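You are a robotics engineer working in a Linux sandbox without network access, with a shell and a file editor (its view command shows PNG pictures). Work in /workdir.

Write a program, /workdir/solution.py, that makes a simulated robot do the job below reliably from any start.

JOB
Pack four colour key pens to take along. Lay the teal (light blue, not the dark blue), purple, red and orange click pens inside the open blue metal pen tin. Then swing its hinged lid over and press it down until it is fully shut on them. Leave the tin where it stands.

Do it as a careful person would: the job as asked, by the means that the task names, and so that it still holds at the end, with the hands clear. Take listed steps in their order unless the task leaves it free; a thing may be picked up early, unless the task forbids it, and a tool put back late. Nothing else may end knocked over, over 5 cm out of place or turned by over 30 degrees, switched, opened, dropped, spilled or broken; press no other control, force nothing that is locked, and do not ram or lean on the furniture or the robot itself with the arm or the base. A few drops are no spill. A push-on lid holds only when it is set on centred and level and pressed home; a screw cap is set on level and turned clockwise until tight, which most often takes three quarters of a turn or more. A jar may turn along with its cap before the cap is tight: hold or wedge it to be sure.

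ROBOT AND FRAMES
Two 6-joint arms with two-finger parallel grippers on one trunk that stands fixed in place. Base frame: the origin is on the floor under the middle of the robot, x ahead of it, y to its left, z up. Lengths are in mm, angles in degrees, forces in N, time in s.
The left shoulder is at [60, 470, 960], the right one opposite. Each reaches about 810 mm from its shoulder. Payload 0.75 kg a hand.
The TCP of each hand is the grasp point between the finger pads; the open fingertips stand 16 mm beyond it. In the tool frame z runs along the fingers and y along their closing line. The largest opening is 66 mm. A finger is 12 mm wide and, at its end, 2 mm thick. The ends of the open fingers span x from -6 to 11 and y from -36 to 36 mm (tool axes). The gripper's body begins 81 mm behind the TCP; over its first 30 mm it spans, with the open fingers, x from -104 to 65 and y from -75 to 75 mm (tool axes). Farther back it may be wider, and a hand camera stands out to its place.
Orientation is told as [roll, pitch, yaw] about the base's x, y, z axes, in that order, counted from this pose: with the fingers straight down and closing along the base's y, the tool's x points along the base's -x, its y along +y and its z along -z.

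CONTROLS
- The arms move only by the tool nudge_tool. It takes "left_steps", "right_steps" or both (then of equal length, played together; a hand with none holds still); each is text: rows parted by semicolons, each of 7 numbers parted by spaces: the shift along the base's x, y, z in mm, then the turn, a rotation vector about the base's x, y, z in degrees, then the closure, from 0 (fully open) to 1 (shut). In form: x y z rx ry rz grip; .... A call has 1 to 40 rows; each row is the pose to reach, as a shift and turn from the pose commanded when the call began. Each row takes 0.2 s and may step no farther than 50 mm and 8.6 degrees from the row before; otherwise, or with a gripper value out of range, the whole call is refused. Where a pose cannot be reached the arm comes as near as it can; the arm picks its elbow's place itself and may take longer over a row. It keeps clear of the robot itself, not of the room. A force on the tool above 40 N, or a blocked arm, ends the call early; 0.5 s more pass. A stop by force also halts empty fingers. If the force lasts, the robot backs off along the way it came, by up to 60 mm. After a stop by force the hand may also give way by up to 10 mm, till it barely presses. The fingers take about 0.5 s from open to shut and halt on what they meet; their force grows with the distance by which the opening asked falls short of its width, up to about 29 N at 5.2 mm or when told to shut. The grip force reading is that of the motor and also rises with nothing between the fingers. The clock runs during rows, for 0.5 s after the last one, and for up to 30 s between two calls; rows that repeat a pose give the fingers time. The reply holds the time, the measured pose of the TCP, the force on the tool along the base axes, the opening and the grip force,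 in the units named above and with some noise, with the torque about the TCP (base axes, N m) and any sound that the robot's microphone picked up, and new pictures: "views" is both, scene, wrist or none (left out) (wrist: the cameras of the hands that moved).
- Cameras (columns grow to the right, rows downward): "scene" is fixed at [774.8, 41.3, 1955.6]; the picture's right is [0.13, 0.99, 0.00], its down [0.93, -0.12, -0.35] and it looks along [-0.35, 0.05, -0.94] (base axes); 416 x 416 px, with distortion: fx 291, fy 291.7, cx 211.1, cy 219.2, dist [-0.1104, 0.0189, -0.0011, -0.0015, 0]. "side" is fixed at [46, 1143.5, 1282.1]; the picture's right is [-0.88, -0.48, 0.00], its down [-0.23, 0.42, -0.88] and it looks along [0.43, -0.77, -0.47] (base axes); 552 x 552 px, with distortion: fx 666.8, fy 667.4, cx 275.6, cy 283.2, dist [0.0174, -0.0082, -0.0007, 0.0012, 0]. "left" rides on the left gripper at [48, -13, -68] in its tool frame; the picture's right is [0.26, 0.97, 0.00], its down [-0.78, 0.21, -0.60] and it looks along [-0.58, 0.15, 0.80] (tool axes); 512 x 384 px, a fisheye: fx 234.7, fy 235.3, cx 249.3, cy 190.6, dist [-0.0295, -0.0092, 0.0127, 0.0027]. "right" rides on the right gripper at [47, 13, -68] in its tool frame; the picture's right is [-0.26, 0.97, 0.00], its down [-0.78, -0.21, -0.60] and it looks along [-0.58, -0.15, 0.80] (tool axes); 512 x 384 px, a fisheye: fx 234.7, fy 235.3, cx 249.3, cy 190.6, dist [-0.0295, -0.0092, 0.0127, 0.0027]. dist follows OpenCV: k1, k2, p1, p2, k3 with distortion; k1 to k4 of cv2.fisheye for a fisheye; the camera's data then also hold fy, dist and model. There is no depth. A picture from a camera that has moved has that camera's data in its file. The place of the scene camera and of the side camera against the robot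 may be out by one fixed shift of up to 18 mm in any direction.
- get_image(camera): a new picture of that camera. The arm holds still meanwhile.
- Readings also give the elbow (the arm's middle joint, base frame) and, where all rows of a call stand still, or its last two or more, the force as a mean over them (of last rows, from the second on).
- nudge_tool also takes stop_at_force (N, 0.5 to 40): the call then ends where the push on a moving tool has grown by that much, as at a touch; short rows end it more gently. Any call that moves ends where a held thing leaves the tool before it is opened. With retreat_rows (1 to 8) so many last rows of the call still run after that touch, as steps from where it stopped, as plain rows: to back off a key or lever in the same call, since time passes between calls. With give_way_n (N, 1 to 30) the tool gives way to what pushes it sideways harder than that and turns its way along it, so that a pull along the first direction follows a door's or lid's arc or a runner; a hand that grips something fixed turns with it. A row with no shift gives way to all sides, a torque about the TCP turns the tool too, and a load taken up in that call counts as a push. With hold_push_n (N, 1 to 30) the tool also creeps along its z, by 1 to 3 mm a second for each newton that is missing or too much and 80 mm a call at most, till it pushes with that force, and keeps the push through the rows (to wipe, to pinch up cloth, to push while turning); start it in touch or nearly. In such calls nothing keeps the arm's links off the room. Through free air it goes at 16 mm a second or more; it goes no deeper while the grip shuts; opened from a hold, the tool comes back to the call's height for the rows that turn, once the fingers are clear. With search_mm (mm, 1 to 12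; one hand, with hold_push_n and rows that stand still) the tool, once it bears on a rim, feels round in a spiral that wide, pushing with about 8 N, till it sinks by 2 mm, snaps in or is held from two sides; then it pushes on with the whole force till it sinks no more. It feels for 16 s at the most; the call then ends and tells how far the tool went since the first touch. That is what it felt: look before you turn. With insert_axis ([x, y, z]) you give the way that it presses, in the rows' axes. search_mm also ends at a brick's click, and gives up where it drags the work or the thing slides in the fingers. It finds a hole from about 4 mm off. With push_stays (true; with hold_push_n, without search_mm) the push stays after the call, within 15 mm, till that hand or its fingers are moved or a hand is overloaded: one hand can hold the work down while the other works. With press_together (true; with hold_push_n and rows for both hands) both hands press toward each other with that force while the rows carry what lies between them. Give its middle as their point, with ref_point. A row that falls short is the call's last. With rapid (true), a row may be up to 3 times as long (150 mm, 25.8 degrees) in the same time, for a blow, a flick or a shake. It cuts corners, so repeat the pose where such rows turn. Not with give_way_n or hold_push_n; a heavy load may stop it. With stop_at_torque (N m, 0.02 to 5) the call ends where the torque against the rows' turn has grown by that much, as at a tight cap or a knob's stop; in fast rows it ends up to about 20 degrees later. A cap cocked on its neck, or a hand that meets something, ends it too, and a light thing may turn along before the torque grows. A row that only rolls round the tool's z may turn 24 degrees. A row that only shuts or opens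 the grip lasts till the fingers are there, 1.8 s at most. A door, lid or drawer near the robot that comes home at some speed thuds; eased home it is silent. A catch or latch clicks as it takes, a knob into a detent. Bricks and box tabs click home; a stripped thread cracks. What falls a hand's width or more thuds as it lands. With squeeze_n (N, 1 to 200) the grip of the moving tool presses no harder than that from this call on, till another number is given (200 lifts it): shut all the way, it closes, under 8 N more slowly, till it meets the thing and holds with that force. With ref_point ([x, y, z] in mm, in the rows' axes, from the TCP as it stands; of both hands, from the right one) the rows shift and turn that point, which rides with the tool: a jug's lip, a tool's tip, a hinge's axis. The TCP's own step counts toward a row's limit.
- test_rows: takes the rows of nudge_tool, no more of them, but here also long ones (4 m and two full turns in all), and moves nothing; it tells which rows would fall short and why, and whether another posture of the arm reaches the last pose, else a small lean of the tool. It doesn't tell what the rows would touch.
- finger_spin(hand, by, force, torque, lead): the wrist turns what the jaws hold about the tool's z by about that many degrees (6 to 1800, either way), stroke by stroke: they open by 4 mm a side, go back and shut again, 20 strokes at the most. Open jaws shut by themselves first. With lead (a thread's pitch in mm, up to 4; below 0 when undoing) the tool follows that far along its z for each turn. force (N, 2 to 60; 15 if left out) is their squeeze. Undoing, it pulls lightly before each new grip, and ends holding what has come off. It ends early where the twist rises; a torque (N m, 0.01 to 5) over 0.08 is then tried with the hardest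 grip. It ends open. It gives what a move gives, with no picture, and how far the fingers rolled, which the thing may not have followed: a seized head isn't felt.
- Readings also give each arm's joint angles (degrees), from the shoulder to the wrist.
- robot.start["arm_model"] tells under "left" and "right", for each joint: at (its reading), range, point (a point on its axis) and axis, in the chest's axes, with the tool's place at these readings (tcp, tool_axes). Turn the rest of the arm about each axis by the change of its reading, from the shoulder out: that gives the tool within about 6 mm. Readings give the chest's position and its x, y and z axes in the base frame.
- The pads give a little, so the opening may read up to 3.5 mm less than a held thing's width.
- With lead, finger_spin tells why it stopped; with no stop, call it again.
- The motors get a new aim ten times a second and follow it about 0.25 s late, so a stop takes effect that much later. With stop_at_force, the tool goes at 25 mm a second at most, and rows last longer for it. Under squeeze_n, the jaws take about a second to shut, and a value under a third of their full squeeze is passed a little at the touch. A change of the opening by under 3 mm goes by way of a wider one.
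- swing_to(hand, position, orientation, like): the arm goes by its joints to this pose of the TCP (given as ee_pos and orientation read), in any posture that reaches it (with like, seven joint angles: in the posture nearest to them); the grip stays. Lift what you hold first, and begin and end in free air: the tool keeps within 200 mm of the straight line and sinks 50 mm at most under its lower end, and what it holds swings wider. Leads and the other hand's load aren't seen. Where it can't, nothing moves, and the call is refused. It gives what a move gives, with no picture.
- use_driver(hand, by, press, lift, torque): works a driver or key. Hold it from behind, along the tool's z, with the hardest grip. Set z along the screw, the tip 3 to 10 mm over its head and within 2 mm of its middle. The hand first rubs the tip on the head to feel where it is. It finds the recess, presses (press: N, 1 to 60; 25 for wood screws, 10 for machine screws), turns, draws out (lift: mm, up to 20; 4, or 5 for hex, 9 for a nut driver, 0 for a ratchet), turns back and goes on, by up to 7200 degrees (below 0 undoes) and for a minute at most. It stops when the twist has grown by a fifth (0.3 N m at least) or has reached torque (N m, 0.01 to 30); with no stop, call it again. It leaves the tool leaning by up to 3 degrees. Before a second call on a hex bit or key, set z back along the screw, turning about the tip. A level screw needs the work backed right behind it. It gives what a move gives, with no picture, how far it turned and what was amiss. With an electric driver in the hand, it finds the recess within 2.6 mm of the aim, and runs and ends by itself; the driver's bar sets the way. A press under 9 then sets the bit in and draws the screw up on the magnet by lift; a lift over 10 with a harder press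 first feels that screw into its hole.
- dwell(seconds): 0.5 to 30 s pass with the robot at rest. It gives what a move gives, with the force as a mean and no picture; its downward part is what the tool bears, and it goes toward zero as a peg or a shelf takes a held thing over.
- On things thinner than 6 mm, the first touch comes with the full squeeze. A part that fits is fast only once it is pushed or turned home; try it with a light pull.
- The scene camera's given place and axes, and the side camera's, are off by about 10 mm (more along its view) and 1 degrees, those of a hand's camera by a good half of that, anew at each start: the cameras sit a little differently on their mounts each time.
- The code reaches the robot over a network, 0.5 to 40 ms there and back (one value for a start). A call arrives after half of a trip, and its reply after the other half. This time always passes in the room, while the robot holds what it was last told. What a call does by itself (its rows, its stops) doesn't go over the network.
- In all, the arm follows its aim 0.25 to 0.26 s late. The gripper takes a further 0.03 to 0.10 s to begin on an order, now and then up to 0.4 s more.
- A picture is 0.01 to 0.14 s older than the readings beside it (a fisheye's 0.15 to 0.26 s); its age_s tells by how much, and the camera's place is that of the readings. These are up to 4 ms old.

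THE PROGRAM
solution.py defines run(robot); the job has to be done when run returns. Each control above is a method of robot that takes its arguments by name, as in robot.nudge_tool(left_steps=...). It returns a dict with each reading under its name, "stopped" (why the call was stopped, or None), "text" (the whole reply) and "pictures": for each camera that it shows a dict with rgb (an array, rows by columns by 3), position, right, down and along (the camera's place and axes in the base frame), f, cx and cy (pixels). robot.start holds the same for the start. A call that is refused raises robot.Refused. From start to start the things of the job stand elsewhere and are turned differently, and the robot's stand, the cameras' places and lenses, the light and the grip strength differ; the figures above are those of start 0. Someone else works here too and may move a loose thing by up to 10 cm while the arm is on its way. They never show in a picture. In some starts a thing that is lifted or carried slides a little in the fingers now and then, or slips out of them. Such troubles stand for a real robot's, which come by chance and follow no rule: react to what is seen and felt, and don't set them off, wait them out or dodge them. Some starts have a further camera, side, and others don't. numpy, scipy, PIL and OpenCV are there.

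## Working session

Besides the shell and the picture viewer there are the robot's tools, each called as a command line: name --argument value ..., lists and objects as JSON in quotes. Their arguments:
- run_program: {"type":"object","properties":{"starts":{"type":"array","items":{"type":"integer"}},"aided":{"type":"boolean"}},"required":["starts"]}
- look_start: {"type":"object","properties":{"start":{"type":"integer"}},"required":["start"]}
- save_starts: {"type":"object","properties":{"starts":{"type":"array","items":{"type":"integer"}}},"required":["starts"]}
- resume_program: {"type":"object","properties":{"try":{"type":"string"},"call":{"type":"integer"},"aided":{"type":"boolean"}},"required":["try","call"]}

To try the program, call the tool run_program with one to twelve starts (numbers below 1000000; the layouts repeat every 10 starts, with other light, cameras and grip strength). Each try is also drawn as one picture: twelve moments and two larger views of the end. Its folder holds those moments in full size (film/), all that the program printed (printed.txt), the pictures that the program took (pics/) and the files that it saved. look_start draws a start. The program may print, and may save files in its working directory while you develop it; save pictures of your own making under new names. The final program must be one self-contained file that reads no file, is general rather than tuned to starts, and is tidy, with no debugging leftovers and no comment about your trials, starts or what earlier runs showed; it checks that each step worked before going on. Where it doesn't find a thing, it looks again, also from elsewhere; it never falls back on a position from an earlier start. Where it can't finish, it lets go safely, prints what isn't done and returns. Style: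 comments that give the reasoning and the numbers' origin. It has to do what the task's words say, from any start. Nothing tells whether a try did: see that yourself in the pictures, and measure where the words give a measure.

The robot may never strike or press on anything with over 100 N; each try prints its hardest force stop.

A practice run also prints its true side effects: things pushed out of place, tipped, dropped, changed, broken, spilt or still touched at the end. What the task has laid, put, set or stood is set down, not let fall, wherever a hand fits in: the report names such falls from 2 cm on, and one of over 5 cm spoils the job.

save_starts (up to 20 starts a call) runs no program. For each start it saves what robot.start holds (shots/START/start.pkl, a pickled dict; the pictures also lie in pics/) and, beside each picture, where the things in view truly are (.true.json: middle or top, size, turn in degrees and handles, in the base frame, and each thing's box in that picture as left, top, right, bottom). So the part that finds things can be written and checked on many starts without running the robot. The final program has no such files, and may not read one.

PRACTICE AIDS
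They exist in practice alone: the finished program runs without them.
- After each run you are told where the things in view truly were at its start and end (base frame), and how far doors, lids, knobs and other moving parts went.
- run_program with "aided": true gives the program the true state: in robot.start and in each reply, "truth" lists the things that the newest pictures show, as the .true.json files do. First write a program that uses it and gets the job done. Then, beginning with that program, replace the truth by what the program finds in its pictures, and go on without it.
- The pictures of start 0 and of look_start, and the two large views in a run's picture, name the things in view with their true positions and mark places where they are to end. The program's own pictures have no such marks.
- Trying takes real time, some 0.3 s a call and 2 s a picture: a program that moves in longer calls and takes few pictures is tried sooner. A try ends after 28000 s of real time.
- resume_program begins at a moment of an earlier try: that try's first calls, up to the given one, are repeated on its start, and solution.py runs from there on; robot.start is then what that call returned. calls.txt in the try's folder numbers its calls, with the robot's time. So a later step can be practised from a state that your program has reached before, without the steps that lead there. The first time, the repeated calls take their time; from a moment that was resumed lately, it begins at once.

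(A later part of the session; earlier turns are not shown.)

run_program --starts '[300,301,302,303,304,305,306,307,308,309]'

```text
start 300: the program ran to its end; ended at 309 s after 176 calls; force stops 0; side effects: none; picture: runs/028_start300/film.png
truly, at the start (base frame, mm): teal click pen middle [316.0, 693.0, 765.0], turned -134.0 degrees; pen tin top [559.0, 503.0, 764.0], turned 58.0 degrees; purple click pen middle [713.0, 506.0, 765.0], turned -112.0 degrees; orange click pen middle [632.0, 328.0, 765.0], turned -32.0 degrees; red click pen middle [422.0, 556.0, 765.0], turned 166.0 degrees; pen tin lid middle [511.0, 533.0, 821.0], turned to 115.0 degrees (shut 0.0, open 115.0); red pen clip middle [465.0, 546.0, 772.0], turned to -0.0 degrees (shut 0.0, open 9.0); orange pen clip middle [595.0, 352.0, 772.0], turned to -0.0 degrees (shut 0.0, open 9.0); pen tin middle [559.0, 503.0, 772.0], turned 58.0 degrees; teal pen clip middle [347.0, 725.0, 772.0], turned to -0.0 degrees (shut 0.0, open 9.0)
truly, at the end (base frame, mm): teal click pen middle [537.0, 511.0, 769.0], turned -126.0 degrees; pen tin top [561.0, 502.0, 764.0], turned 59.0 degrees; purple click pen middle [552.0, 506.0, 769.0], turned -127.0 degrees; orange click pen middle [570.0, 504.0, 769.0], turned 56.0 degrees; red click pen middle [576.0, 490.0, 769.0], turned -123.0 degrees; pen tin lid middle [562.0, 501.0, 786.0], turned to -0.0 degrees (shut 0.0, open 115.0); pen tin middle [561.0, 502.0, 772.0], turned 59.0 degrees; purple pen clip middle [584.0, 538.0, 766.0], turned to -0.0 degrees (shut 0.0, open 9.0); orange pen clip middle [539.0, 471.0, 766.0], turned to -0.0 degrees (shut 0.0, open 9.0); lime green click pen middle [663.0, 616.0, 765.0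], turned -34.0 degrees; blue pen clip middle [631.0, 650.0, 769.0], turned to -0.0 degrees (shut 0.0, open 9.0); lime green pen clip middle [630.0, 646.0, 765.0], turned to -0.0 degrees (shut 0.0, open 9.0); blue click pen middle [670.0, 628.0, 765.0], turned -37.0 degrees; green pen clip middle [618.0, 773.0, 769.0], turned to -0.0 degrees (shut 0.0, open 9.0); brown click pen middle [649.0, 789.0, 765.0], turned 47.0 degrees; green click pen middle [643.0, 811.0, 765.0], turned 49.0 degrees
truly, parts that move: pen tin lid turns from 0 (shut) to 115 (open) degrees: 115 at the start, -0 to 115 on the way, -0 at the end; red pen clip turns from 0 (shut) to 9 (open) degrees: -0 at the start, -0 to -0 on the way, -0 at the end; orange pen clip turns from 0 (shut) to 9 (open) degrees: -0 at the start, -0 to -0 on the way, -0 at the end; teal pen clip turns from 0 (shut) to 9 (open) degrees: -0 at the start, -0 to -0 on the way, -0 at the end; blue pen clip turns from 0 (shut) to 9 (open) degrees: -0 at the start, -0 to -0 on the way, -0 at the end; purple pen clip turns from 0 (shut) to 9 (open) degrees: -0 at the start, -0 to -0 on the way, -0 at the end; green pen clip turns from 0 (shut) to 9 (open) degrees: -0 at the start, -0 to -0 on the way, -0 at the end; left table drawer slides from 0 (shut) to 300 (open) mm: 0 at the start, 0 to 0 on the way, 0 at the end
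The four pens lie in the tin, and its lid is shut.

start 301: the program ran to its end; ended at 290 s after 171 calls; force stops 0; side effects: none; picture: runs/028_start301/film.png
truly, at the start (base frame, mm): teal click pen middle [695.0, -461.0, 765.0], turned -62.0 degrees; pen tin top [506.0, -575.0, 764.0], turned 144.0 degrees; purple click pen middle [439.0, -823.0, 765.0], turned -167.0 degrees; orange click pen middle [362.0, -611.0, 765.0], turned 2.0 degrees; red click pen middle [578.0, -400.0, 765.0], turned 67.0 degrees; pen tin lid middle [472.0, -620.0, 821.0], turned to 115.0 degrees (shut 0.0, open 115.0); orange pen clip middle [317.0, -613.0, 772.0], turned to -0.0 degrees (shut 0.0, open 9.0); pen tin middle [506.0, -575.0, 772.0], turned 144.0 degrees; red pen clip middle [561.0, -441.0, 772.0], turned to -0.0 degrees (shut 0.0, open 9.0)
truly, at the end (base frame, mm): teal click pen middle [487.0, -600.0, 769.0], turned -36.0 degrees; pen tin top [506.0, -578.0, 764.0], turned 144.0 degrees; purple click pen middle [492.0, -588.0, 769.0], turned 142.0 degrees; orange click pen middle [508.0, -576.0, 769.0], turned -37.0 degrees; red click pen middle [523.0, -562.0, 769.0], turned -34.0 degrees; pen tin lid middle [507.0, -577.0, 786.0], turned to -0.0 degrees (shut 0.0, open 115.0); purple pen clip middle [526.0, -618.0, 775.0], turned to -0.0 degrees (shut 0.0, open 9.0); pen tin middle [506.0, -578.0, 772.0], turned 144.0 degrees; orange pen clip middle [477.0, -543.0, 771.0], turned to -0.0 degrees (shut 0.0, open 9.0); blue pen clip middle [579.0, -701.0, 769.0], turned to -0.0 degrees (shut 0.0, open 9.0); lime green pen clip middle [576.0, -700.0, 765.0], turned to -0.0 degrees (shut 0.0, open 9.0); lime green click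 pen middle [545.0, -733.0, 765.0], turned -124.0 degrees; blue click pen middle [557.0, -741.0, 765.0], turned -127.0 degrees; green pen clip middle [702.0, -689.0, 769.0], turned to -0.0 degrees (shut 0.0, open 9.0); brown click pen middle [719.0, -719.0, 765.0], turned -43.0 degrees; green click pen middle [740.0, -713.0, 765.0], turned -41.0 degrees
truly, parts that move: pen tin lid turns from 0 (shut) to 115 (open) degrees: 115 at the start, -0 to 115 on the way, -0 at the end; orange pen clip turns from 0 (shut) to 9 (open) degrees: -0 at the start, -0 to -0 on the way, -0 at the end; red pen clip turns from 0 (shut) to 9 (open) degrees: -0 at the start, -0 to -0 on the way, -0 at the end; blue pen clip turns from 0 (shut) to 9 (open) degrees: -0 at the start, -0 to -0 on the way, -0 at the end; purple pen clip turns from 0 (shut) to 9 (open) degrees: -0 at the start, -0 to -0 on the way, -0 at the end; teal pen clip turns from 0 (shut) to 9 (open) degrees: -0 at the start, -0 to -0 on the way, -0 at the end; green pen clip turns from 0 (shut) to 9 (open) degrees: -0 at the start, -0 to -0 on the way, -0 at the end; tabbed bible pages turns from 0 (shut) to 180 (open) degrees: -0 at the start, -0 to -0 on the way, -0 at the end
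The four pens lie in the tin, and its lid is shut.

start 302: the program ran to its end; ended at 294 s after 173 calls; force stops 0; side effects: none; picture: runs/028_start302/film.png
truly, at the start (base frame, mm): teal click pen middle [598.0, -463.0, 765.0], turned 113.0 degrees; pen tin top [422.0, -527.0, 764.0], turned 22.0 degrees; purple click pen middle [343.0, -862.0, 765.0], turned 19.0 degrees; orange click pen middle [340.0, -710.0, 765.0], turned -47.0 degrees; red click pen middle [718.0, -377.0, 765.0], turned -174.0 degrees; pen tin lid middle [401.0, -475.0, 821.0], turned to 115.0 degrees (shut 0.0, open 115.0); pen tin middle [422.0, -527.0, 772.0], turned 22.0 degrees; orange pen clip middle [309.0, -678.0, 772.0], turned to -0.0 degrees (shut 0.0, open 9.0); teal pen clip middle [615.0, -504.0, 772.0], turned to -0.0 degrees (shut 0.0, open 9.0); teal pen button middle [623.0, -521.0, 765.0], slid to -0.0 (shut 0.0, open 8.0)
truly, at the end (base frame, mm): teal click pen middle [414.0, -504.0, 769.0], turned -159.0 degrees; pen tin top [426.0, -531.0, 764.0], turned 21.0 degrees; purple click pen middle [424.0, -527.0, 769.0], turned 17.0 degrees; orange click pen middle [433.0, -544.0, 769.0], turned 23.0 degrees; red click pen middle [413.0, -518.0, 769.0], turned -160.0 degrees; pen tin lid middle [426.0, -532.0, 786.0], turned to -0.0 degrees (shut 0.0, open 115.0); red pen clip middle [457.0, -510.0, 767.0], turned to -0.0 degrees (shut 0.0, open 9.0); orange pen clip middle [391.0, -562.0, 777.0], turned to -0.0 degrees (shut 0.0, open 9.0); pen tin middle [426.0, -531.0, 772.0], turned 21.0 degrees; red pen button middle [473.0, -496.0, 769.0], slid to -0.0 (shut 0.0, open 8.0); teal pen clip middle [458.0, -494.0, 766.0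], turned to -0.0 degrees (shut 0.0, open 9.0); teal pen button middle [473.0, -481.0, 769.0], slid to -0.0 (shut 0.0, open 8.0); lime green pen button middle [580.0, -680.0, 765.0], slid to -0.0 (shut 0.0, open 8.0); blue pen clip middle [579.0, -701.0, 769.0], turned to -0.0 degrees (shut 0.0, open 9.0); lime green click pen middle [545.0, -733.0, 765.0], turned -124.0 degrees; blue click pen middle [557.0, -741.0, 765.0], turned -127.0 degrees
truly, parts that move: pen tin lid turns from 0 (shut) to 115 (open) degrees: 115 at the start, -0 to 115 on the way, -0 at the end; orange pen clip turns from 0 (shut) to 9 (open) degrees: -0 at the start, -0 to -0 on the way, -0 at the end; teal pen clip turns from 0 (shut) to 9 (open) degrees: -0 at the start, -0 to -0 on the way, -0 at the end; teal pen button slides from 0 (shut) to 8 (open) mm: -0 at the start, -0 to -0 on the way, -0 at the end; lime green pen button slides from 0 (shut) to 8 (open) mm: -0 at the start, -0 to -0 on the way, -0 at the end; blue pen clip turns from 0 (shut) to 9 (open) degrees: -0 at the start, -0 to -0 on the way, -0 at the end; brown pen button slides from 0 (shut) to 8 (open) mm: -0 at the start, -0 to -0 on the way, -0 at the end; brown pen clip turns from 0 (shut) to 9 (open) degrees: -0 at the start, -0 to -0 on the way, -0 at the end
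The four pens lie in the tin, and its lid is shut.

start 303: the program ran to its end; ended at 295 s after 172 calls; force stops 0; side effects: none; picture: runs/028_start303/film.png
truly, at the start (base frame, mm): teal click pen middle [300.0, 931.0, 765.0], turned 138.0 degrees; pen tin top [476.0, 540.0, 764.0], turned 46.0 degrees; purple click pen middle [701.0, 587.0, 765.0], turned 54.0 degrees; orange click pen middle [619.0, 416.0, 765.0], turned 11.0 degrees; red click pen middle [435.0, 815.0, 765.0], turned -10.0 degrees; pen tin lid middle [436.0, 580.0, 821.0], turned to 115.0 degrees (shut 0.0, open 115.0); pen tin middle [476.0, 540.0, 772.0], turned 46.0 degrees; orange pen clip middle [575.0, 407.0, 772.0], turned to -0.0 degrees (shut 0.0, open 9.0)
truly, at the end (base frame, mm): teal click pen middle [456.0, 560.0, 769.0], turned 45.0 degrees; pen tin top [476.0, 541.0, 764.0], turned 46.0 degrees; purple click pen middle [459.0, 549.0, 769.0], turned -135.0 degrees; orange click pen middle [487.0, 534.0, 769.0], turned 46.0 degrees; red click pen middle [473.0, 548.0, 769.0], turned 45.0 degrees; pen tin lid middle [477.0, 540.0, 786.0], turned to -0.0 degrees (shut 0.0, open 115.0); purple pen clip middle [494.0, 578.0, 775.0], turned to -0.0 degrees (shut 0.0, open 9.0); purple pen button middle [505.0, 594.0, 769.0], slid to -0.0 (shut 0.0, open 8.0); pen tin middle [476.0, 541.0, 772.0], turned 46.0 degrees; red pen clip middle [438.0, 519.0, 775.0], turned to -0.0 degrees (shut 0.0, open 9.0); orange pen clip middle [456.0, 502.0, 777.0], turned to -0.0 degrees (shut 0.0, open 9.0); lime green click pen middle [592.0, 686.0, 765.0], turned -34.0 degrees; blue pen clip middle [560.0, 721.0, 769.0], turned to -0.0 degrees (shut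 0.0, open 9.0); blue click pen middle [599.0, 699.0, 765.0], turned -37.0 degrees; green pen clip middle [547.0, 844.0, 769.0], turned to -0.0 degrees (shut 0.0, open 9.0); brown click pen middle [578.0, 860.0, 765.0], turned 47.0 degrees
truly, parts that move: pen tin lid turns from 0 (shut) to 115 (open) degrees: 115 at the start, -0 to 115 on the way, -0 at the end; orange pen clip turns from 0 (shut) to 9 (open) degrees: -0 at the start, -0 to -0 on the way, -0 at the end; blue pen clip turns from 0 (shut) to 9 (open) degrees: -0 at the start, -0 to -0 on the way, -0 at the end; purple pen clip turns from 0 (shut) to 9 (open) degrees: -0 at the start, -0 to -0 on the way, -0 at the end; purple pen button slides from 0 (shut) to 8 (open) mm: -0 at the start, -0 to -0 on the way, -0 at the end; red pen clip turns from 0 (shut) to 9 (open) degrees: -0 at the start, -0 to -0 on the way, -0 at the end; green pen clip turns from 0 (shut) to 9 (open) degrees: -0 at the start, -0 to -0 on the way, -0 at the end; orange pen button slides from 0 (shut) to 8 (open) mm: -0 at the start, -0 to -0 on the way, -0 at the end
The four pens lie in the tin, and its lid is shut.

start 304: the program ran to its end; ended at 293 s after 170 calls; force stops 0; side effects: none; picture: runs/028_start304/film.png
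truly, at the start (base frame, mm): teal click pen middle [699.0, -452.0, 765.0], turned -117.0 degrees; pen tin top [421.0, -562.0, 764.0], turned 126.0 degrees; purple click pen middle [415.0, -861.0, 765.0], turned -172.0 degrees; orange click pen middle [236.0, -674.0, 765.0], turned 20.0 degrees; red click pen middle [614.0, -584.0, 765.0], turned 19.0 degrees; pen tin lid middle [375.0, -595.0, 821.0], turned to 115.0 degrees (shut 0.0, open 115.0); pen tin middle [421.0, -562.0, 772.0], turned 126.0 degrees; red pen button middle [553.0, -604.0, 765.0], slid to -0.0 (shut 0.0, open 8.0); red pen clip middle [571.0, -598.0, 772.0], turned to -0.0 degrees (shut 0.0, open 9.0); orange pen clip middle [194.0, -689.0, 772.0], turned to -0.0 degrees (shut 0.0, open 9.0)
truly, at the end (base frame, mm): teal click pen middle [397.0, -574.0, 769.0], turned 126.0 degrees; pen tin top [423.0, -561.0, 764.0], turned 126.0 degrees; purple click pen middle [407.0, -568.0, 769.0], turned 129.0 degrees; orange click pen middle [422.0, -565.0, 769.0], turned -53.0 degrees; red click pen middle [434.0, -557.0, 769.0], turned -52.0 degrees; pen tin lid middle [424.0, -560.0, 786.0], turned to -0.0 degrees (shut 0.0, open 115.0); purple pen clip middle [432.0, -605.0, 775.0], turned to -0.0 degrees (shut 0.0, open 9.0); pen tin middle [423.0, -561.0, 772.0], turned 126.0 degrees; orange pen clip middle [389.0, -534.0, 767.0], turned to -0.0 degrees (shut 0.0, open 9.0); red pen clip middle [401.0, -526.0, 766.0], turned to -0.0 degrees (shut 0.0, open 9.0); orange pen button middle [383.0, -515.0, 769.0], slid to -0.0 (shut 0.0, open 8.0); red pen button middle [394.0, -507.0, 769.0], slid to -0.0 (shut 0.0, open 8.0); lime green pen button middle [580.0, -680.0, 765.0], slid to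 -0.0 (shut 0.0, open 8.0); blue pen clip middle [579.0, -701.0, 769.0], turned to -0.0 degrees (shut 0.0, open 9.0); lime green pen clip middle [576.0, -700.0, 765.0], turned to -0.0 degrees (shut 0.0, open 9.0); lime green click pen middle [545.0, -733.0, 765.0], turned -124.0 degrees
truly, parts that move: pen tin lid turns from 0 (shut) to 115 (open) degrees: 115 at the start, -0 to 115 on the way, -0 at the end; red pen button slides from 0 (shut) to 8 (open) mm: -0 at the start, -0 to -0 on the way, -0 at the end; red pen clip turns from 0 (shut) to 9 (open) degrees: -0 at the start, -0 to -0 on the way, -0 at the end; orange pen clip turns from 0 (shut) to 9 (open) degrees: -0 at the start, -0 to -0 on the way, -0 at the end; lime green pen button slides from 0 (shut) to 8 (open) mm: -0 at the start, -0 to -0 on the way, -0 at the end; blue pen clip turns from 0 (shut) to 9 (open) degrees: -0 at the start, -0 to -0 on the way, -0 at the end; lime green pen clip turns from 0 (shut) to 9 (open) degrees: -0 at the start, -0 to -0 on the way, -0 at the end; brown pen button slides from 0 (shut) to 8 (open) mm: -0 at the start, -0 to -0 on the way, -0 at the end
The four pens lie in the tin, and its lid is shut.

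start 305: the program ran to its end; ended at 344 s after 195 calls; force stops 0; side effects: none; picture: runs/028_start305/film.png
truly, at the start (base frame, mm): teal click pen middle [483.0, 588.0, 765.0], turned 38.0 degrees; pen tin top [526.0, 457.0, 764.0], turned -131.0 degrees; purple click pen middle [718.0, 481.0, 765.0], turned -155.0 degrees; orange click pen middle [617.0, 368.0, 765.0], turned 153.0 degrees; red click pen middle [490.0, 735.0, 765.0], turned -142.0 degrees; pen tin lid middle [569.0, 420.0, 821.0], turned to 115.0 degrees (shut 0.0, open 115.0); teal pen clip middle [447.0, 561.0, 772.0], turned to -0.0 degrees (shut 0.0, open 9.0); pen tin middle [526.0, 457.0, 772.0], turned -131.0 degrees; orange pen clip middle [657.0, 348.0, 772.0], turned to -0.0 degrees (shut 0.0, open 9.0); blue pen clip middle [630.0, 650.0, 769.0], turned to -0.0 degrees (shut 0.0, open 9.0); lime green pen clip middle [629.0, 647.0, 765.0], turned to -0.0 degrees (shut 0.0, open 9.0); red pen clip middle [526.0, 763.0, 772.0], turned to -0.0 degrees (shut 0.0, open 9.0); lime green click pen middle [662.0, 616.0, 765.0], turned -34.0 degrees; orange pen button middle [675.0, 339.0, 765.0], slid to -0.0 (shut 0.0, open 8.0); blue click pen middle [670.0, 628.0, 765.0], turned -37.0 degrees
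truly, at the end (base frame, mm): teal click pen middle [548.0, 438.0, 769.0], turned 49.0 degrees; pen tin top [527.0, 457.0, 764.0], turned -131.0 degrees; purple click pen middle [535.0, 442.0, 769.0], turned -134.0 degrees; orange click pen middle [514.0, 465.0, 769.0], turned 49.0 degrees; red click pen middle [526.0, 451.0, 769.0], turned -132.0 degrees; pen tin lid middle [526.0, 458.0, 786.0], turned to -0.0 degrees (shut 0.0, open 115.0); red pen clip middle [559.0, 481.0, 775.0], turned to -0.0 degrees (shut 0.0, open 9.0); orange pen clip middle [485.0, 431.0, 777.0], turned to -0.0 degrees (shut 0.0, open 9.0); purple pen clip middle [561.0, 479.0, 770.0], turned to -0.0 degrees (shut 0.0, open 9.0); pen tin middle [527.0, 457.0, 772.0], turned -131.0 degrees; purple pen button middle [580.0, 488.0, 769.0], slid to -0.0 (shut 0.0, open 8.0); teal pen clip middle [514.0, 408.0, 766.0], turned to -0.0 degrees (shut 0.0, open 9.0); orange pen button middle [472.0, 417.0, 769.0], slid to -0.0 (shut 0.0, open 8.0); lime green click pen middle [662.0, 616.0, 765.0], turned -34.0 degrees; lime green pen clip middle [629.0, 647.0, 765.0], turned to -0.0 degrees (shut 0.0, open 9.0); blue pen clip middle [630.0, 650.0, 769.0], turned to -0.0 degrees (shut 0.0, open 9.0)
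truly, parts that move: pen tin lid turns from 0 (shut) to 115 (open) degrees: 115 at the start, -0 to 115 on the way, -0 at the end; teal pen clip turns from 0 (shut) to 9 (open) degrees: -0 at the start, -0 to -0 on the way, -0 at the end; orange pen clip turns from 0 (shut) to 9 (open) degrees: -0 at the start, -0 to -0 on the way, -0 at the end; blue pen clip turns from 0 (shut) to 9 (open) degrees: -0 at the start, -0 to -0 on the way, -0 at the end; lime green pen clip turns from 0 (shut) to 9 (open) degrees: -0 at the start, -0 to -0 on the way, -0 at the end; red pen clip turns from 0 (shut) to 9 (open) degrees: -0 at the start, -0 to -0 on the way, -0 at the end; orange pen button slides from 0 (shut) to 8 (open) mm: -0 at the start, -0 to -0 on the way, -0 at the end; purple pen clip turns from 0 (shut) to 9 (open) degrees: -0 at the start, -0 to -0 on the way, -0 at the end
The four pens lie in the tin, and its lid is shut.

start 306: the program ran to its end; ended at 308 s after 173 calls; force stops 0; side effects: none; picture: runs/028_start306/film.png
truly, at the start (base frame, mm): teal click pen middle [732.0, -457.0, 765.0], turned -39.0 degrees; pen tin top [510.0, -539.0, 764.0], turned 172.0 degrees; purple click pen middle [368.0, -779.0, 765.0], turned 153.0 degrees; orange click pen middle [374.0, -647.0, 765.0], turned -90.0 degrees; red click pen middle [635.0, -331.0, 765.0], turned 149.0 degrees; pen tin lid middle [503.0, -595.0, 821.0], turned to 115.0 degrees (shut 0.0, open 115.0); orange pen clip middle [374.0, -603.0, 772.0], turned to -0.0 degrees (shut 0.0, open 9.0); pen tin middle [510.0, -539.0, 772.0], turned 172.0 degrees; red pen clip middle [674.0, -354.0, 772.0], turned to -0.0 degrees (shut 0.0, open 9.0); teal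 pen clip middle [697.0, -428.0, 772.0], turned to -0.0 degrees (shut 0.0, open 9.0)
truly, at the end (base frame, mm): teal click pen middle [498.0, -567.0, 769.0], turned 175.0 degrees; pen tin top [510.0, -541.0, 764.0], turned 173.0 degrees; purple click pen middle [502.0, -557.0, 769.0], turned 175.0 degrees; orange click pen middle [505.0, -527.0, 769.0], turned 173.0 degrees; red click pen middle [503.0, -547.0, 769.0], turned 175.0 degrees; pen tin lid middle [510.0, -540.0, 786.0], turned to -0.0 degrees (shut 0.0, open 115.0); purple pen clip middle [546.0, -561.0, 776.0], turned to -0.0 degrees (shut 0.0, open 9.0); orange pen clip middle [550.0, -533.0, 777.0], turned to -0.0 degrees (shut 0.0, open 9.0); red pen clip middle [547.0, -556.0, 774.0], turned to -0.0 degrees (shut 0.0, open 9.0); teal pen clip middle [542.0, -577.0, 773.0], turned to -0.0 degrees (shut 0.0, open 9.0); pen tin middle [510.0, -541.0, 772.0], turned 173.0 degrees; red pen button middle [566.0, -552.0, 769.0], slid to -0.0 (shut 0.0, open 8.0); purple pen button middle [566.0, -562.0, 769.0], slid to -0.0 (shut 0.0, open 8.0); lime green pen button middle [651.0, -609.0, 765.0], slid to -0.0 (shut 0.0, open 8.0); lime green click pen middle [616.0, -663.0, 765.0], turned -124.0 degrees; blue pen clip middle [650.0, -631.0, 769.0], turned to -0.0 degrees (shut 0.0, open 9.0)
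truly, parts that move: pen tin lid turns from 0 (shut) to 115 (open) degrees: 115 at the start, -0 to 115 on the way, -0 at the end; orange pen clip turns from 0 (shut) to 9 (open) degrees: -0 at the start, -0 to -0 on the way, -0 at the end; red pen clip turns from 0 (shut) to 9 (open) degrees: -0 at the start, -0 to -0 on the way, -0 at the end; teal pen clip turns from 0 (shut) to 9 (open) degrees: -0 at the start, -0 to -0 on the way, -0 at the end; lime green pen button slides from 0 (shut) to 8 (open) mm: -0 at the start, -0 to -0 on the way, -0 at the end; blue pen clip turns from 0 (shut) to 9 (open) degrees: -0 at the start, -0 to -0 on the way, -0 at the end; lime green pen clip turns from 0 (shut) to 9 (open) degrees: -0 at the start, -0 to -0 on the way, -0 at the end; blue pen button slides from 0 (shut) to 8 (open) mm: 3.5 at the start, 3.5 to 3.5 on the way, 3.5 at the end
The four pens lie in the tin, and its lid is shut.

start 307: the program ran to its end; ended at 302 s after 173 calls; force stops 0; side effects: none; picture: runs/028_start307/film.png
truly, at the start (base frame, mm): teal click pen middle [421.0, 811.0, 765.0], turned -177.0 degrees; pen tin top [496.0, 526.0, 764.0], turned 139.0 degrees; purple click pen middle [713.0, 579.0, 765.0], turned -16.0 degrees; orange click pen middle [673.0, 365.0, 765.0], turned -155.0 degrees; red click pen middle [278.0, 657.0, 765.0], turned -26.0 degrees; pen tin lid middle [460.0, 484.0, 821.0], turned to 115.0 degrees (shut 0.0, open 115.0); pen tin middle [496.0, 526.0, 772.0], turned 139.0 degrees; red pen clip middle [238.0, 676.0, 772.0], turned to -0.0 degrees (shut 0.0, open 9.0)
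truly, at the end (base frame, mm): teal click pen middle [471.0, 506.0, 769.0], turned 140.0 degrees; pen tin top [495.0, 524.0, 764.0], turned 140.0 degrees; purple click pen middle [480.0, 512.0, 769.0], turned 140.0 degrees; orange click pen middle [502.0, 543.0, 769.0], turned 139.0 degrees; red click pen middle [490.0, 517.0, 769.0], turned -40.0 degrees; pen tin lid middle [496.0, 525.0, 786.0], turned to -0.0 degrees (shut 0.0, open 115.0); purple pen clip middle [511.0, 480.0, 775.0], turned to -0.0 degrees (shut 0.0, open 9.0); teal pen clip middle [503.0, 475.0, 776.0], turned to -0.0 degrees (shut 0.0, open 9.0); orange pen button middle [551.0, 501.0, 769.0], slid to -0.0 (shut 0.0, open 8.0); orange pen clip middle [541.0, 519.0, 766.0], turned to -0.0 degrees (shut 0.0, open 9.0); pen tin middle [495.0, 524.0, 772.0], turned 140.0 degrees; lime green click pen middle [592.0, 686.0, 765.0], turned -34.0 degrees; blue click pen middle [599.0, 698.0, 765.0], turned -37.0 degrees; lime green pen clip middle [559.0, 717.0, 765.0], turned to -0.0 degrees (shut 0.0, open 9.0); blue pen clip middle [560.0, 720.0, 769.0], turned to -0.0 degrees (shut 0.0, open 9.0); lime green pen button middle [539.0, 722.0, 765.0], slid to -0.0 (shut 0.0, open 8.0)
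truly, parts that move: pen tin lid turns from 0 (shut) to 115 (open) degrees: 115 at the start, -0 to 115 on the way, -0 at the end; red pen clip turns from 0 (shut) to 9 (open) degrees: -0 at the start, -0 to -0 on the way, -0 at the end; purple pen clip turns from 0 (shut) to 9 (open) degrees: -0 at the start, -0 to -0 on the way, -0 at the end; blue pen clip turns from 0 (shut) to 9 (open) degrees: -0 at the start, -0 to -0 on the way, -0 at the end; orange pen clip turns from 0 (shut) to 9 (open) degrees: -0 at the start, -0 to -0 on the way, -0 at the end; orange pen button slides from 0 (shut) to 8 (open) mm: -0 at the start, -0 to -0 on the way, -0 at the end; teal pen clip turns from 0 (shut) to 9 (open) degrees: -0 at the start, -0 to -0 on the way, -0 at the end; green pen clip turns from 0 (shut) to 9 (open) degrees: -0 at the start, -0 to -0 on the way, -0 at the end
The four pens lie in the tin, and its lid is shut.

start 308: the program ran to its end; ended at 300 s after 170 calls; force stops 0; side effects: none; picture: runs/028_start308/film.png
truly, at the start (base frame, mm): teal click pen middle [395.0, 751.0, 765.0], turned 126.0 degrees; pen tin top [462.0, 544.0, 764.0], turned -139.0 degrees; purple click pen middle [695.0, 463.0, 765.0], turned -31.0 degrees; orange click pen middle [681.0, 364.0, 765.0], turned 104.0 degrees; red click pen middle [289.0, 717.0, 765.0], turned 120.0 degrees; pen tin lid middle [499.0, 502.0, 821.0], turned to 115.0 degrees (shut 0.0, open 115.0); pen tin middle [462.0, 544.0, 772.0], turned -139.0 degrees; red pen button middle [321.0, 661.0, 765.0], slid to -0.0 (shut 0.0, open 8.0); red pen clip middle [311.0, 678.0, 772.0], turned to -0.0 degrees (shut 0.0, open 9.0); teal pen button middle [433.0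, 700.0, 765.0], slid to -0.0 (shut 0.0, open 8.0); teal pen clip middle [422.0, 715.0, 772.0], turned to -0.0 degrees (shut 0.0, open 9.0); purple pen button middle [640.0, 495.0, 765.0], slid to -0.0 (shut 0.0, open 8.0); purple pen clip middle [657.0, 486.0, 772.0], turned to -0.0 degrees (shut 0.0, open 9.0); lime green pen button middle [539.0, 722.0, 765.0], slid to -0.0 (shut 0.0, open 8.0); lime green click pen middle [592.0, 686.0, 765.0], turned -34.0 degrees; lime green pen clip middle [559.0, 717.0, 765.0], turned to -0.0 degrees (shut 0.0, open 9.0)
truly, at the end (base frame, mm): teal click pen middle [485.0, 526.0, 769.0], turned 40.0 degrees; pen tin top [462.0, 545.0, 764.0], turned -139.0 degrees; purple click pen middle [473.0, 530.0, 769.0], turned 41.0 degrees; orange click pen middle [443.0, 560.0, 769.0], turned -138.0 degrees; red click pen middle [469.0, 543.0, 769.0], turned 38.0 degrees; pen tin lid middle [462.0, 546.0, 786.0], turned to -0.0 degrees (shut 0.0, open 115.0); pen tin middle [462.0, 545.0, 772.0], turned -139.0 degrees; orange pen clip middle [472.0, 595.0, 766.0], turned to -0.0 degrees (shut 0.0, open 9.0); red pen clip middle [438.0, 510.0, 772.0], turned to -0.0 degrees (shut 0.0, open 9.0); teal pen clip middle [453.0, 494.0, 775.0], turned to -0.0 degrees (shut 0.0, open 9.0); purple pen clip middle [434.0, 506.0, 766.0], turned to -0.0 degrees (shut 0.0, open 9.0); red pen button middle [418.0, 503.0, 769.0], slid to -0.0 (shut 0.0, open 8.0); teal pen button middle [436.0, 485.0, 769.0], slid to -0.0 (shut 0.0, open 8.0); purple pen button middle [424.0, 489.0, 769.0], slid to -0.0 (shut 0.0, open 8.0); lime green pen button middle [539.0, 722.0, 765.0], slid to -0.0 (shut 0.0, open 8.0); lime green click pen middle [592.0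, 686.0, 765.0], turned -34.0 degrees
truly, parts that move: pen tin lid turns from 0 (shut) to 115 (open) degrees: 115 at the start, -0 to 115 on the way, -0 at the end; red pen button slides from 0 (shut) to 8 (open) mm: -0 at the start, -0 to -0 on the way, -0 at the end; red pen clip turns from 0 (shut) to 9 (open) degrees: -0 at the start, -0 to -0 on the way, -0 at the end; teal pen button slides from 0 (shut) to 8 (open) mm: -0 at the start, -0 to -0 on the way, -0 at the end; teal pen clip turns from 0 (shut) to 9 (open) degrees: -0 at the start, -0 to -0 on the way, -0 at the end; purple pen button slides from 0 (shut) to 8 (open) mm: -0 at the start, -0 to -0 on the way, -0 at the end; purple pen clip turns from 0 (shut) to 9 (open) degrees: -0 at the start, -0 to -0 on the way, -0 at the end; lime green pen button slides from 0 (shut) to 8 (open) mm: -0 at the start, -0 to -0 on the way, -0 at the end
The four pens lie in the tin, and its lid is shut.

start 309: the program ran to its end; ended at 312 s after 177 calls; force stops 0; side effects: none; picture: runs/028_start309/film.png
truly, at the start (base frame, mm): teal click pen middle [709.0, -536.0, 765.0], turned -157.0 degrees; pen tin top [495.0, -636.0, 764.0], turned 45.0 degrees; purple click pen middle [315.0, -774.0, 765.0], turned 43.0 degrees; orange click pen middle [369.0, -862.0, 765.0], turned 26.0 degrees; red click pen middle [503.0, -496.0, 765.0], turned 53.0 degrees; pen tin lid middle [455.0, -597.0, 821.0], turned to 115.0 degrees (shut 0.0, open 115.0); red pen clip middle [476.0, -532.0, 772.0], turned to -0.0 degrees (shut 0.0, open 9.0); pen tin middle [495.0, -636.0, 772.0], turned 45.0 degrees
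truly, at the end (base frame, mm): teal click pen middle [484.0, -620.0, 769.0], turned 46.0 degrees; pen tin top [500.0, -641.0, 764.0], turned 45.0 degrees; purple click pen middle [490.0, -634.0, 769.0], turned -134.0 degrees; orange click pen middle [499.0, -639.0, 769.0], turned 46.0 degrees; red click pen middle [508.0, -646.0, 769.0], turned -135.0 degrees; pen tin lid middle [501.0, -642.0, 786.0], turned to -0.0 degrees (shut 0.0, open 115.0); red pen clip middle [536.0, -610.0, 773.0], turned to -0.0 degrees (shut 0.0, open 9.0); pen tin middle [500.0, -641.0, 772.0], turned 45.0 degrees; orange pen clip middle [468.0, -671.0, 776.0], turned to -0.0 degrees (shut 0.0, open 9.0); purple pen button middle [534.0, -588.0, 769.0], slid to -0.0 (shut 0.0, open 8.0); purple pen clip middle [516.0, -597.0, 766.0], turned to -0.0 degrees (shut 0.0, open 9.0); blue pen clip middle [579.0, -701.0, 769.0], turned to -0.0 degrees (shut 0.0, open 9.0); lime green pen clip middle [576.0, -700.0, 765.0], turned to -0.0 degrees (shut 0.0, open 9.0); orange pen button middle [455.0, -684.0, 769.0], slid to -0.0 (shut 0.0, open 8.0); lime green click pen middle [545.0, -733.0, 765.0], turned -124.0 degrees; blue click pen middle [557.0, -741.0, 765.0], turned -127.0 degrees
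truly, parts that move: pen tin lid turns from 0 (shut) to 115 (open) degrees: 115 at the start, -0 to 115 on the way, -0 at the end; red pen clip turns from 0 (shut) to 9 (open) degrees: -0 at the start, -0 to -0 on the way, -0 at the end; blue pen clip turns from 0 (shut) to 9 (open) degrees: -0 at the start, -0 to -0 on the way, -0 at the end; green pen clip turns from 0 (shut) to 9 (open) degrees: -0 at the start, -0 to -0 on the way, -0 at the end; purple pen clip turns from 0 (shut) to 9 (open) degrees: -0 at the start, -0 to -0 on the way, -0 at the end; purple pen button slides from 0 (shut) to 8 (open) mm: -0 at the start, -0 to -0 on the way, -0 at the end; orange pen clip turns from 0 (shut) to 9 (open) degrees: -0 at the start, -0 to -0 on the way, -0 at the end; orange pen button slides from 0 (shut) to 8 (open) mm: -0 at the start, -0 to -0 on the way, -0 at the end
The four pens lie in the tin, and its lid is shut.
```

```bash
cd /workdir && ls runs/028_start305 runs/028_start305/film | head -40; tail -3 runs/028_start305/calls.txt | cut -c1-200; cat runs/028_start30*/printed.txt
```

```text
runs/028_start305:
calls.txt
film
film.png
pics
printed.txt
solution.py

runs/028_start305/film:
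00_0s.png
01_19s.png
02_59s.png
03_76s.png
04_94s.png
05_121s.png
06_152s.png
07_185s.png
08_217s.png
09_258s.png
10_308s.png
11_344s.png
193 343.0 s nudge_tool
194 344.0 s dwell
195 344.0 s get_image
The four pens lie in the tin, and its lid is shut.
The four pens lie in the tin, and its lid is shut.
The four pens lie in the tin, and its lid is shut.
The four pens lie in the tin, and its lid is shut.
The four pens lie in the tin, and its lid is shut.
The four pens lie in the tin, and its lid is shut.
The four pens lie in the tin, and its lid is shut.
The four pens lie in the tin, and its lid is shut.
The four pens lie in the tin, and its lid is shut.
The four pens lie in the tin, and its lid is shut.
```

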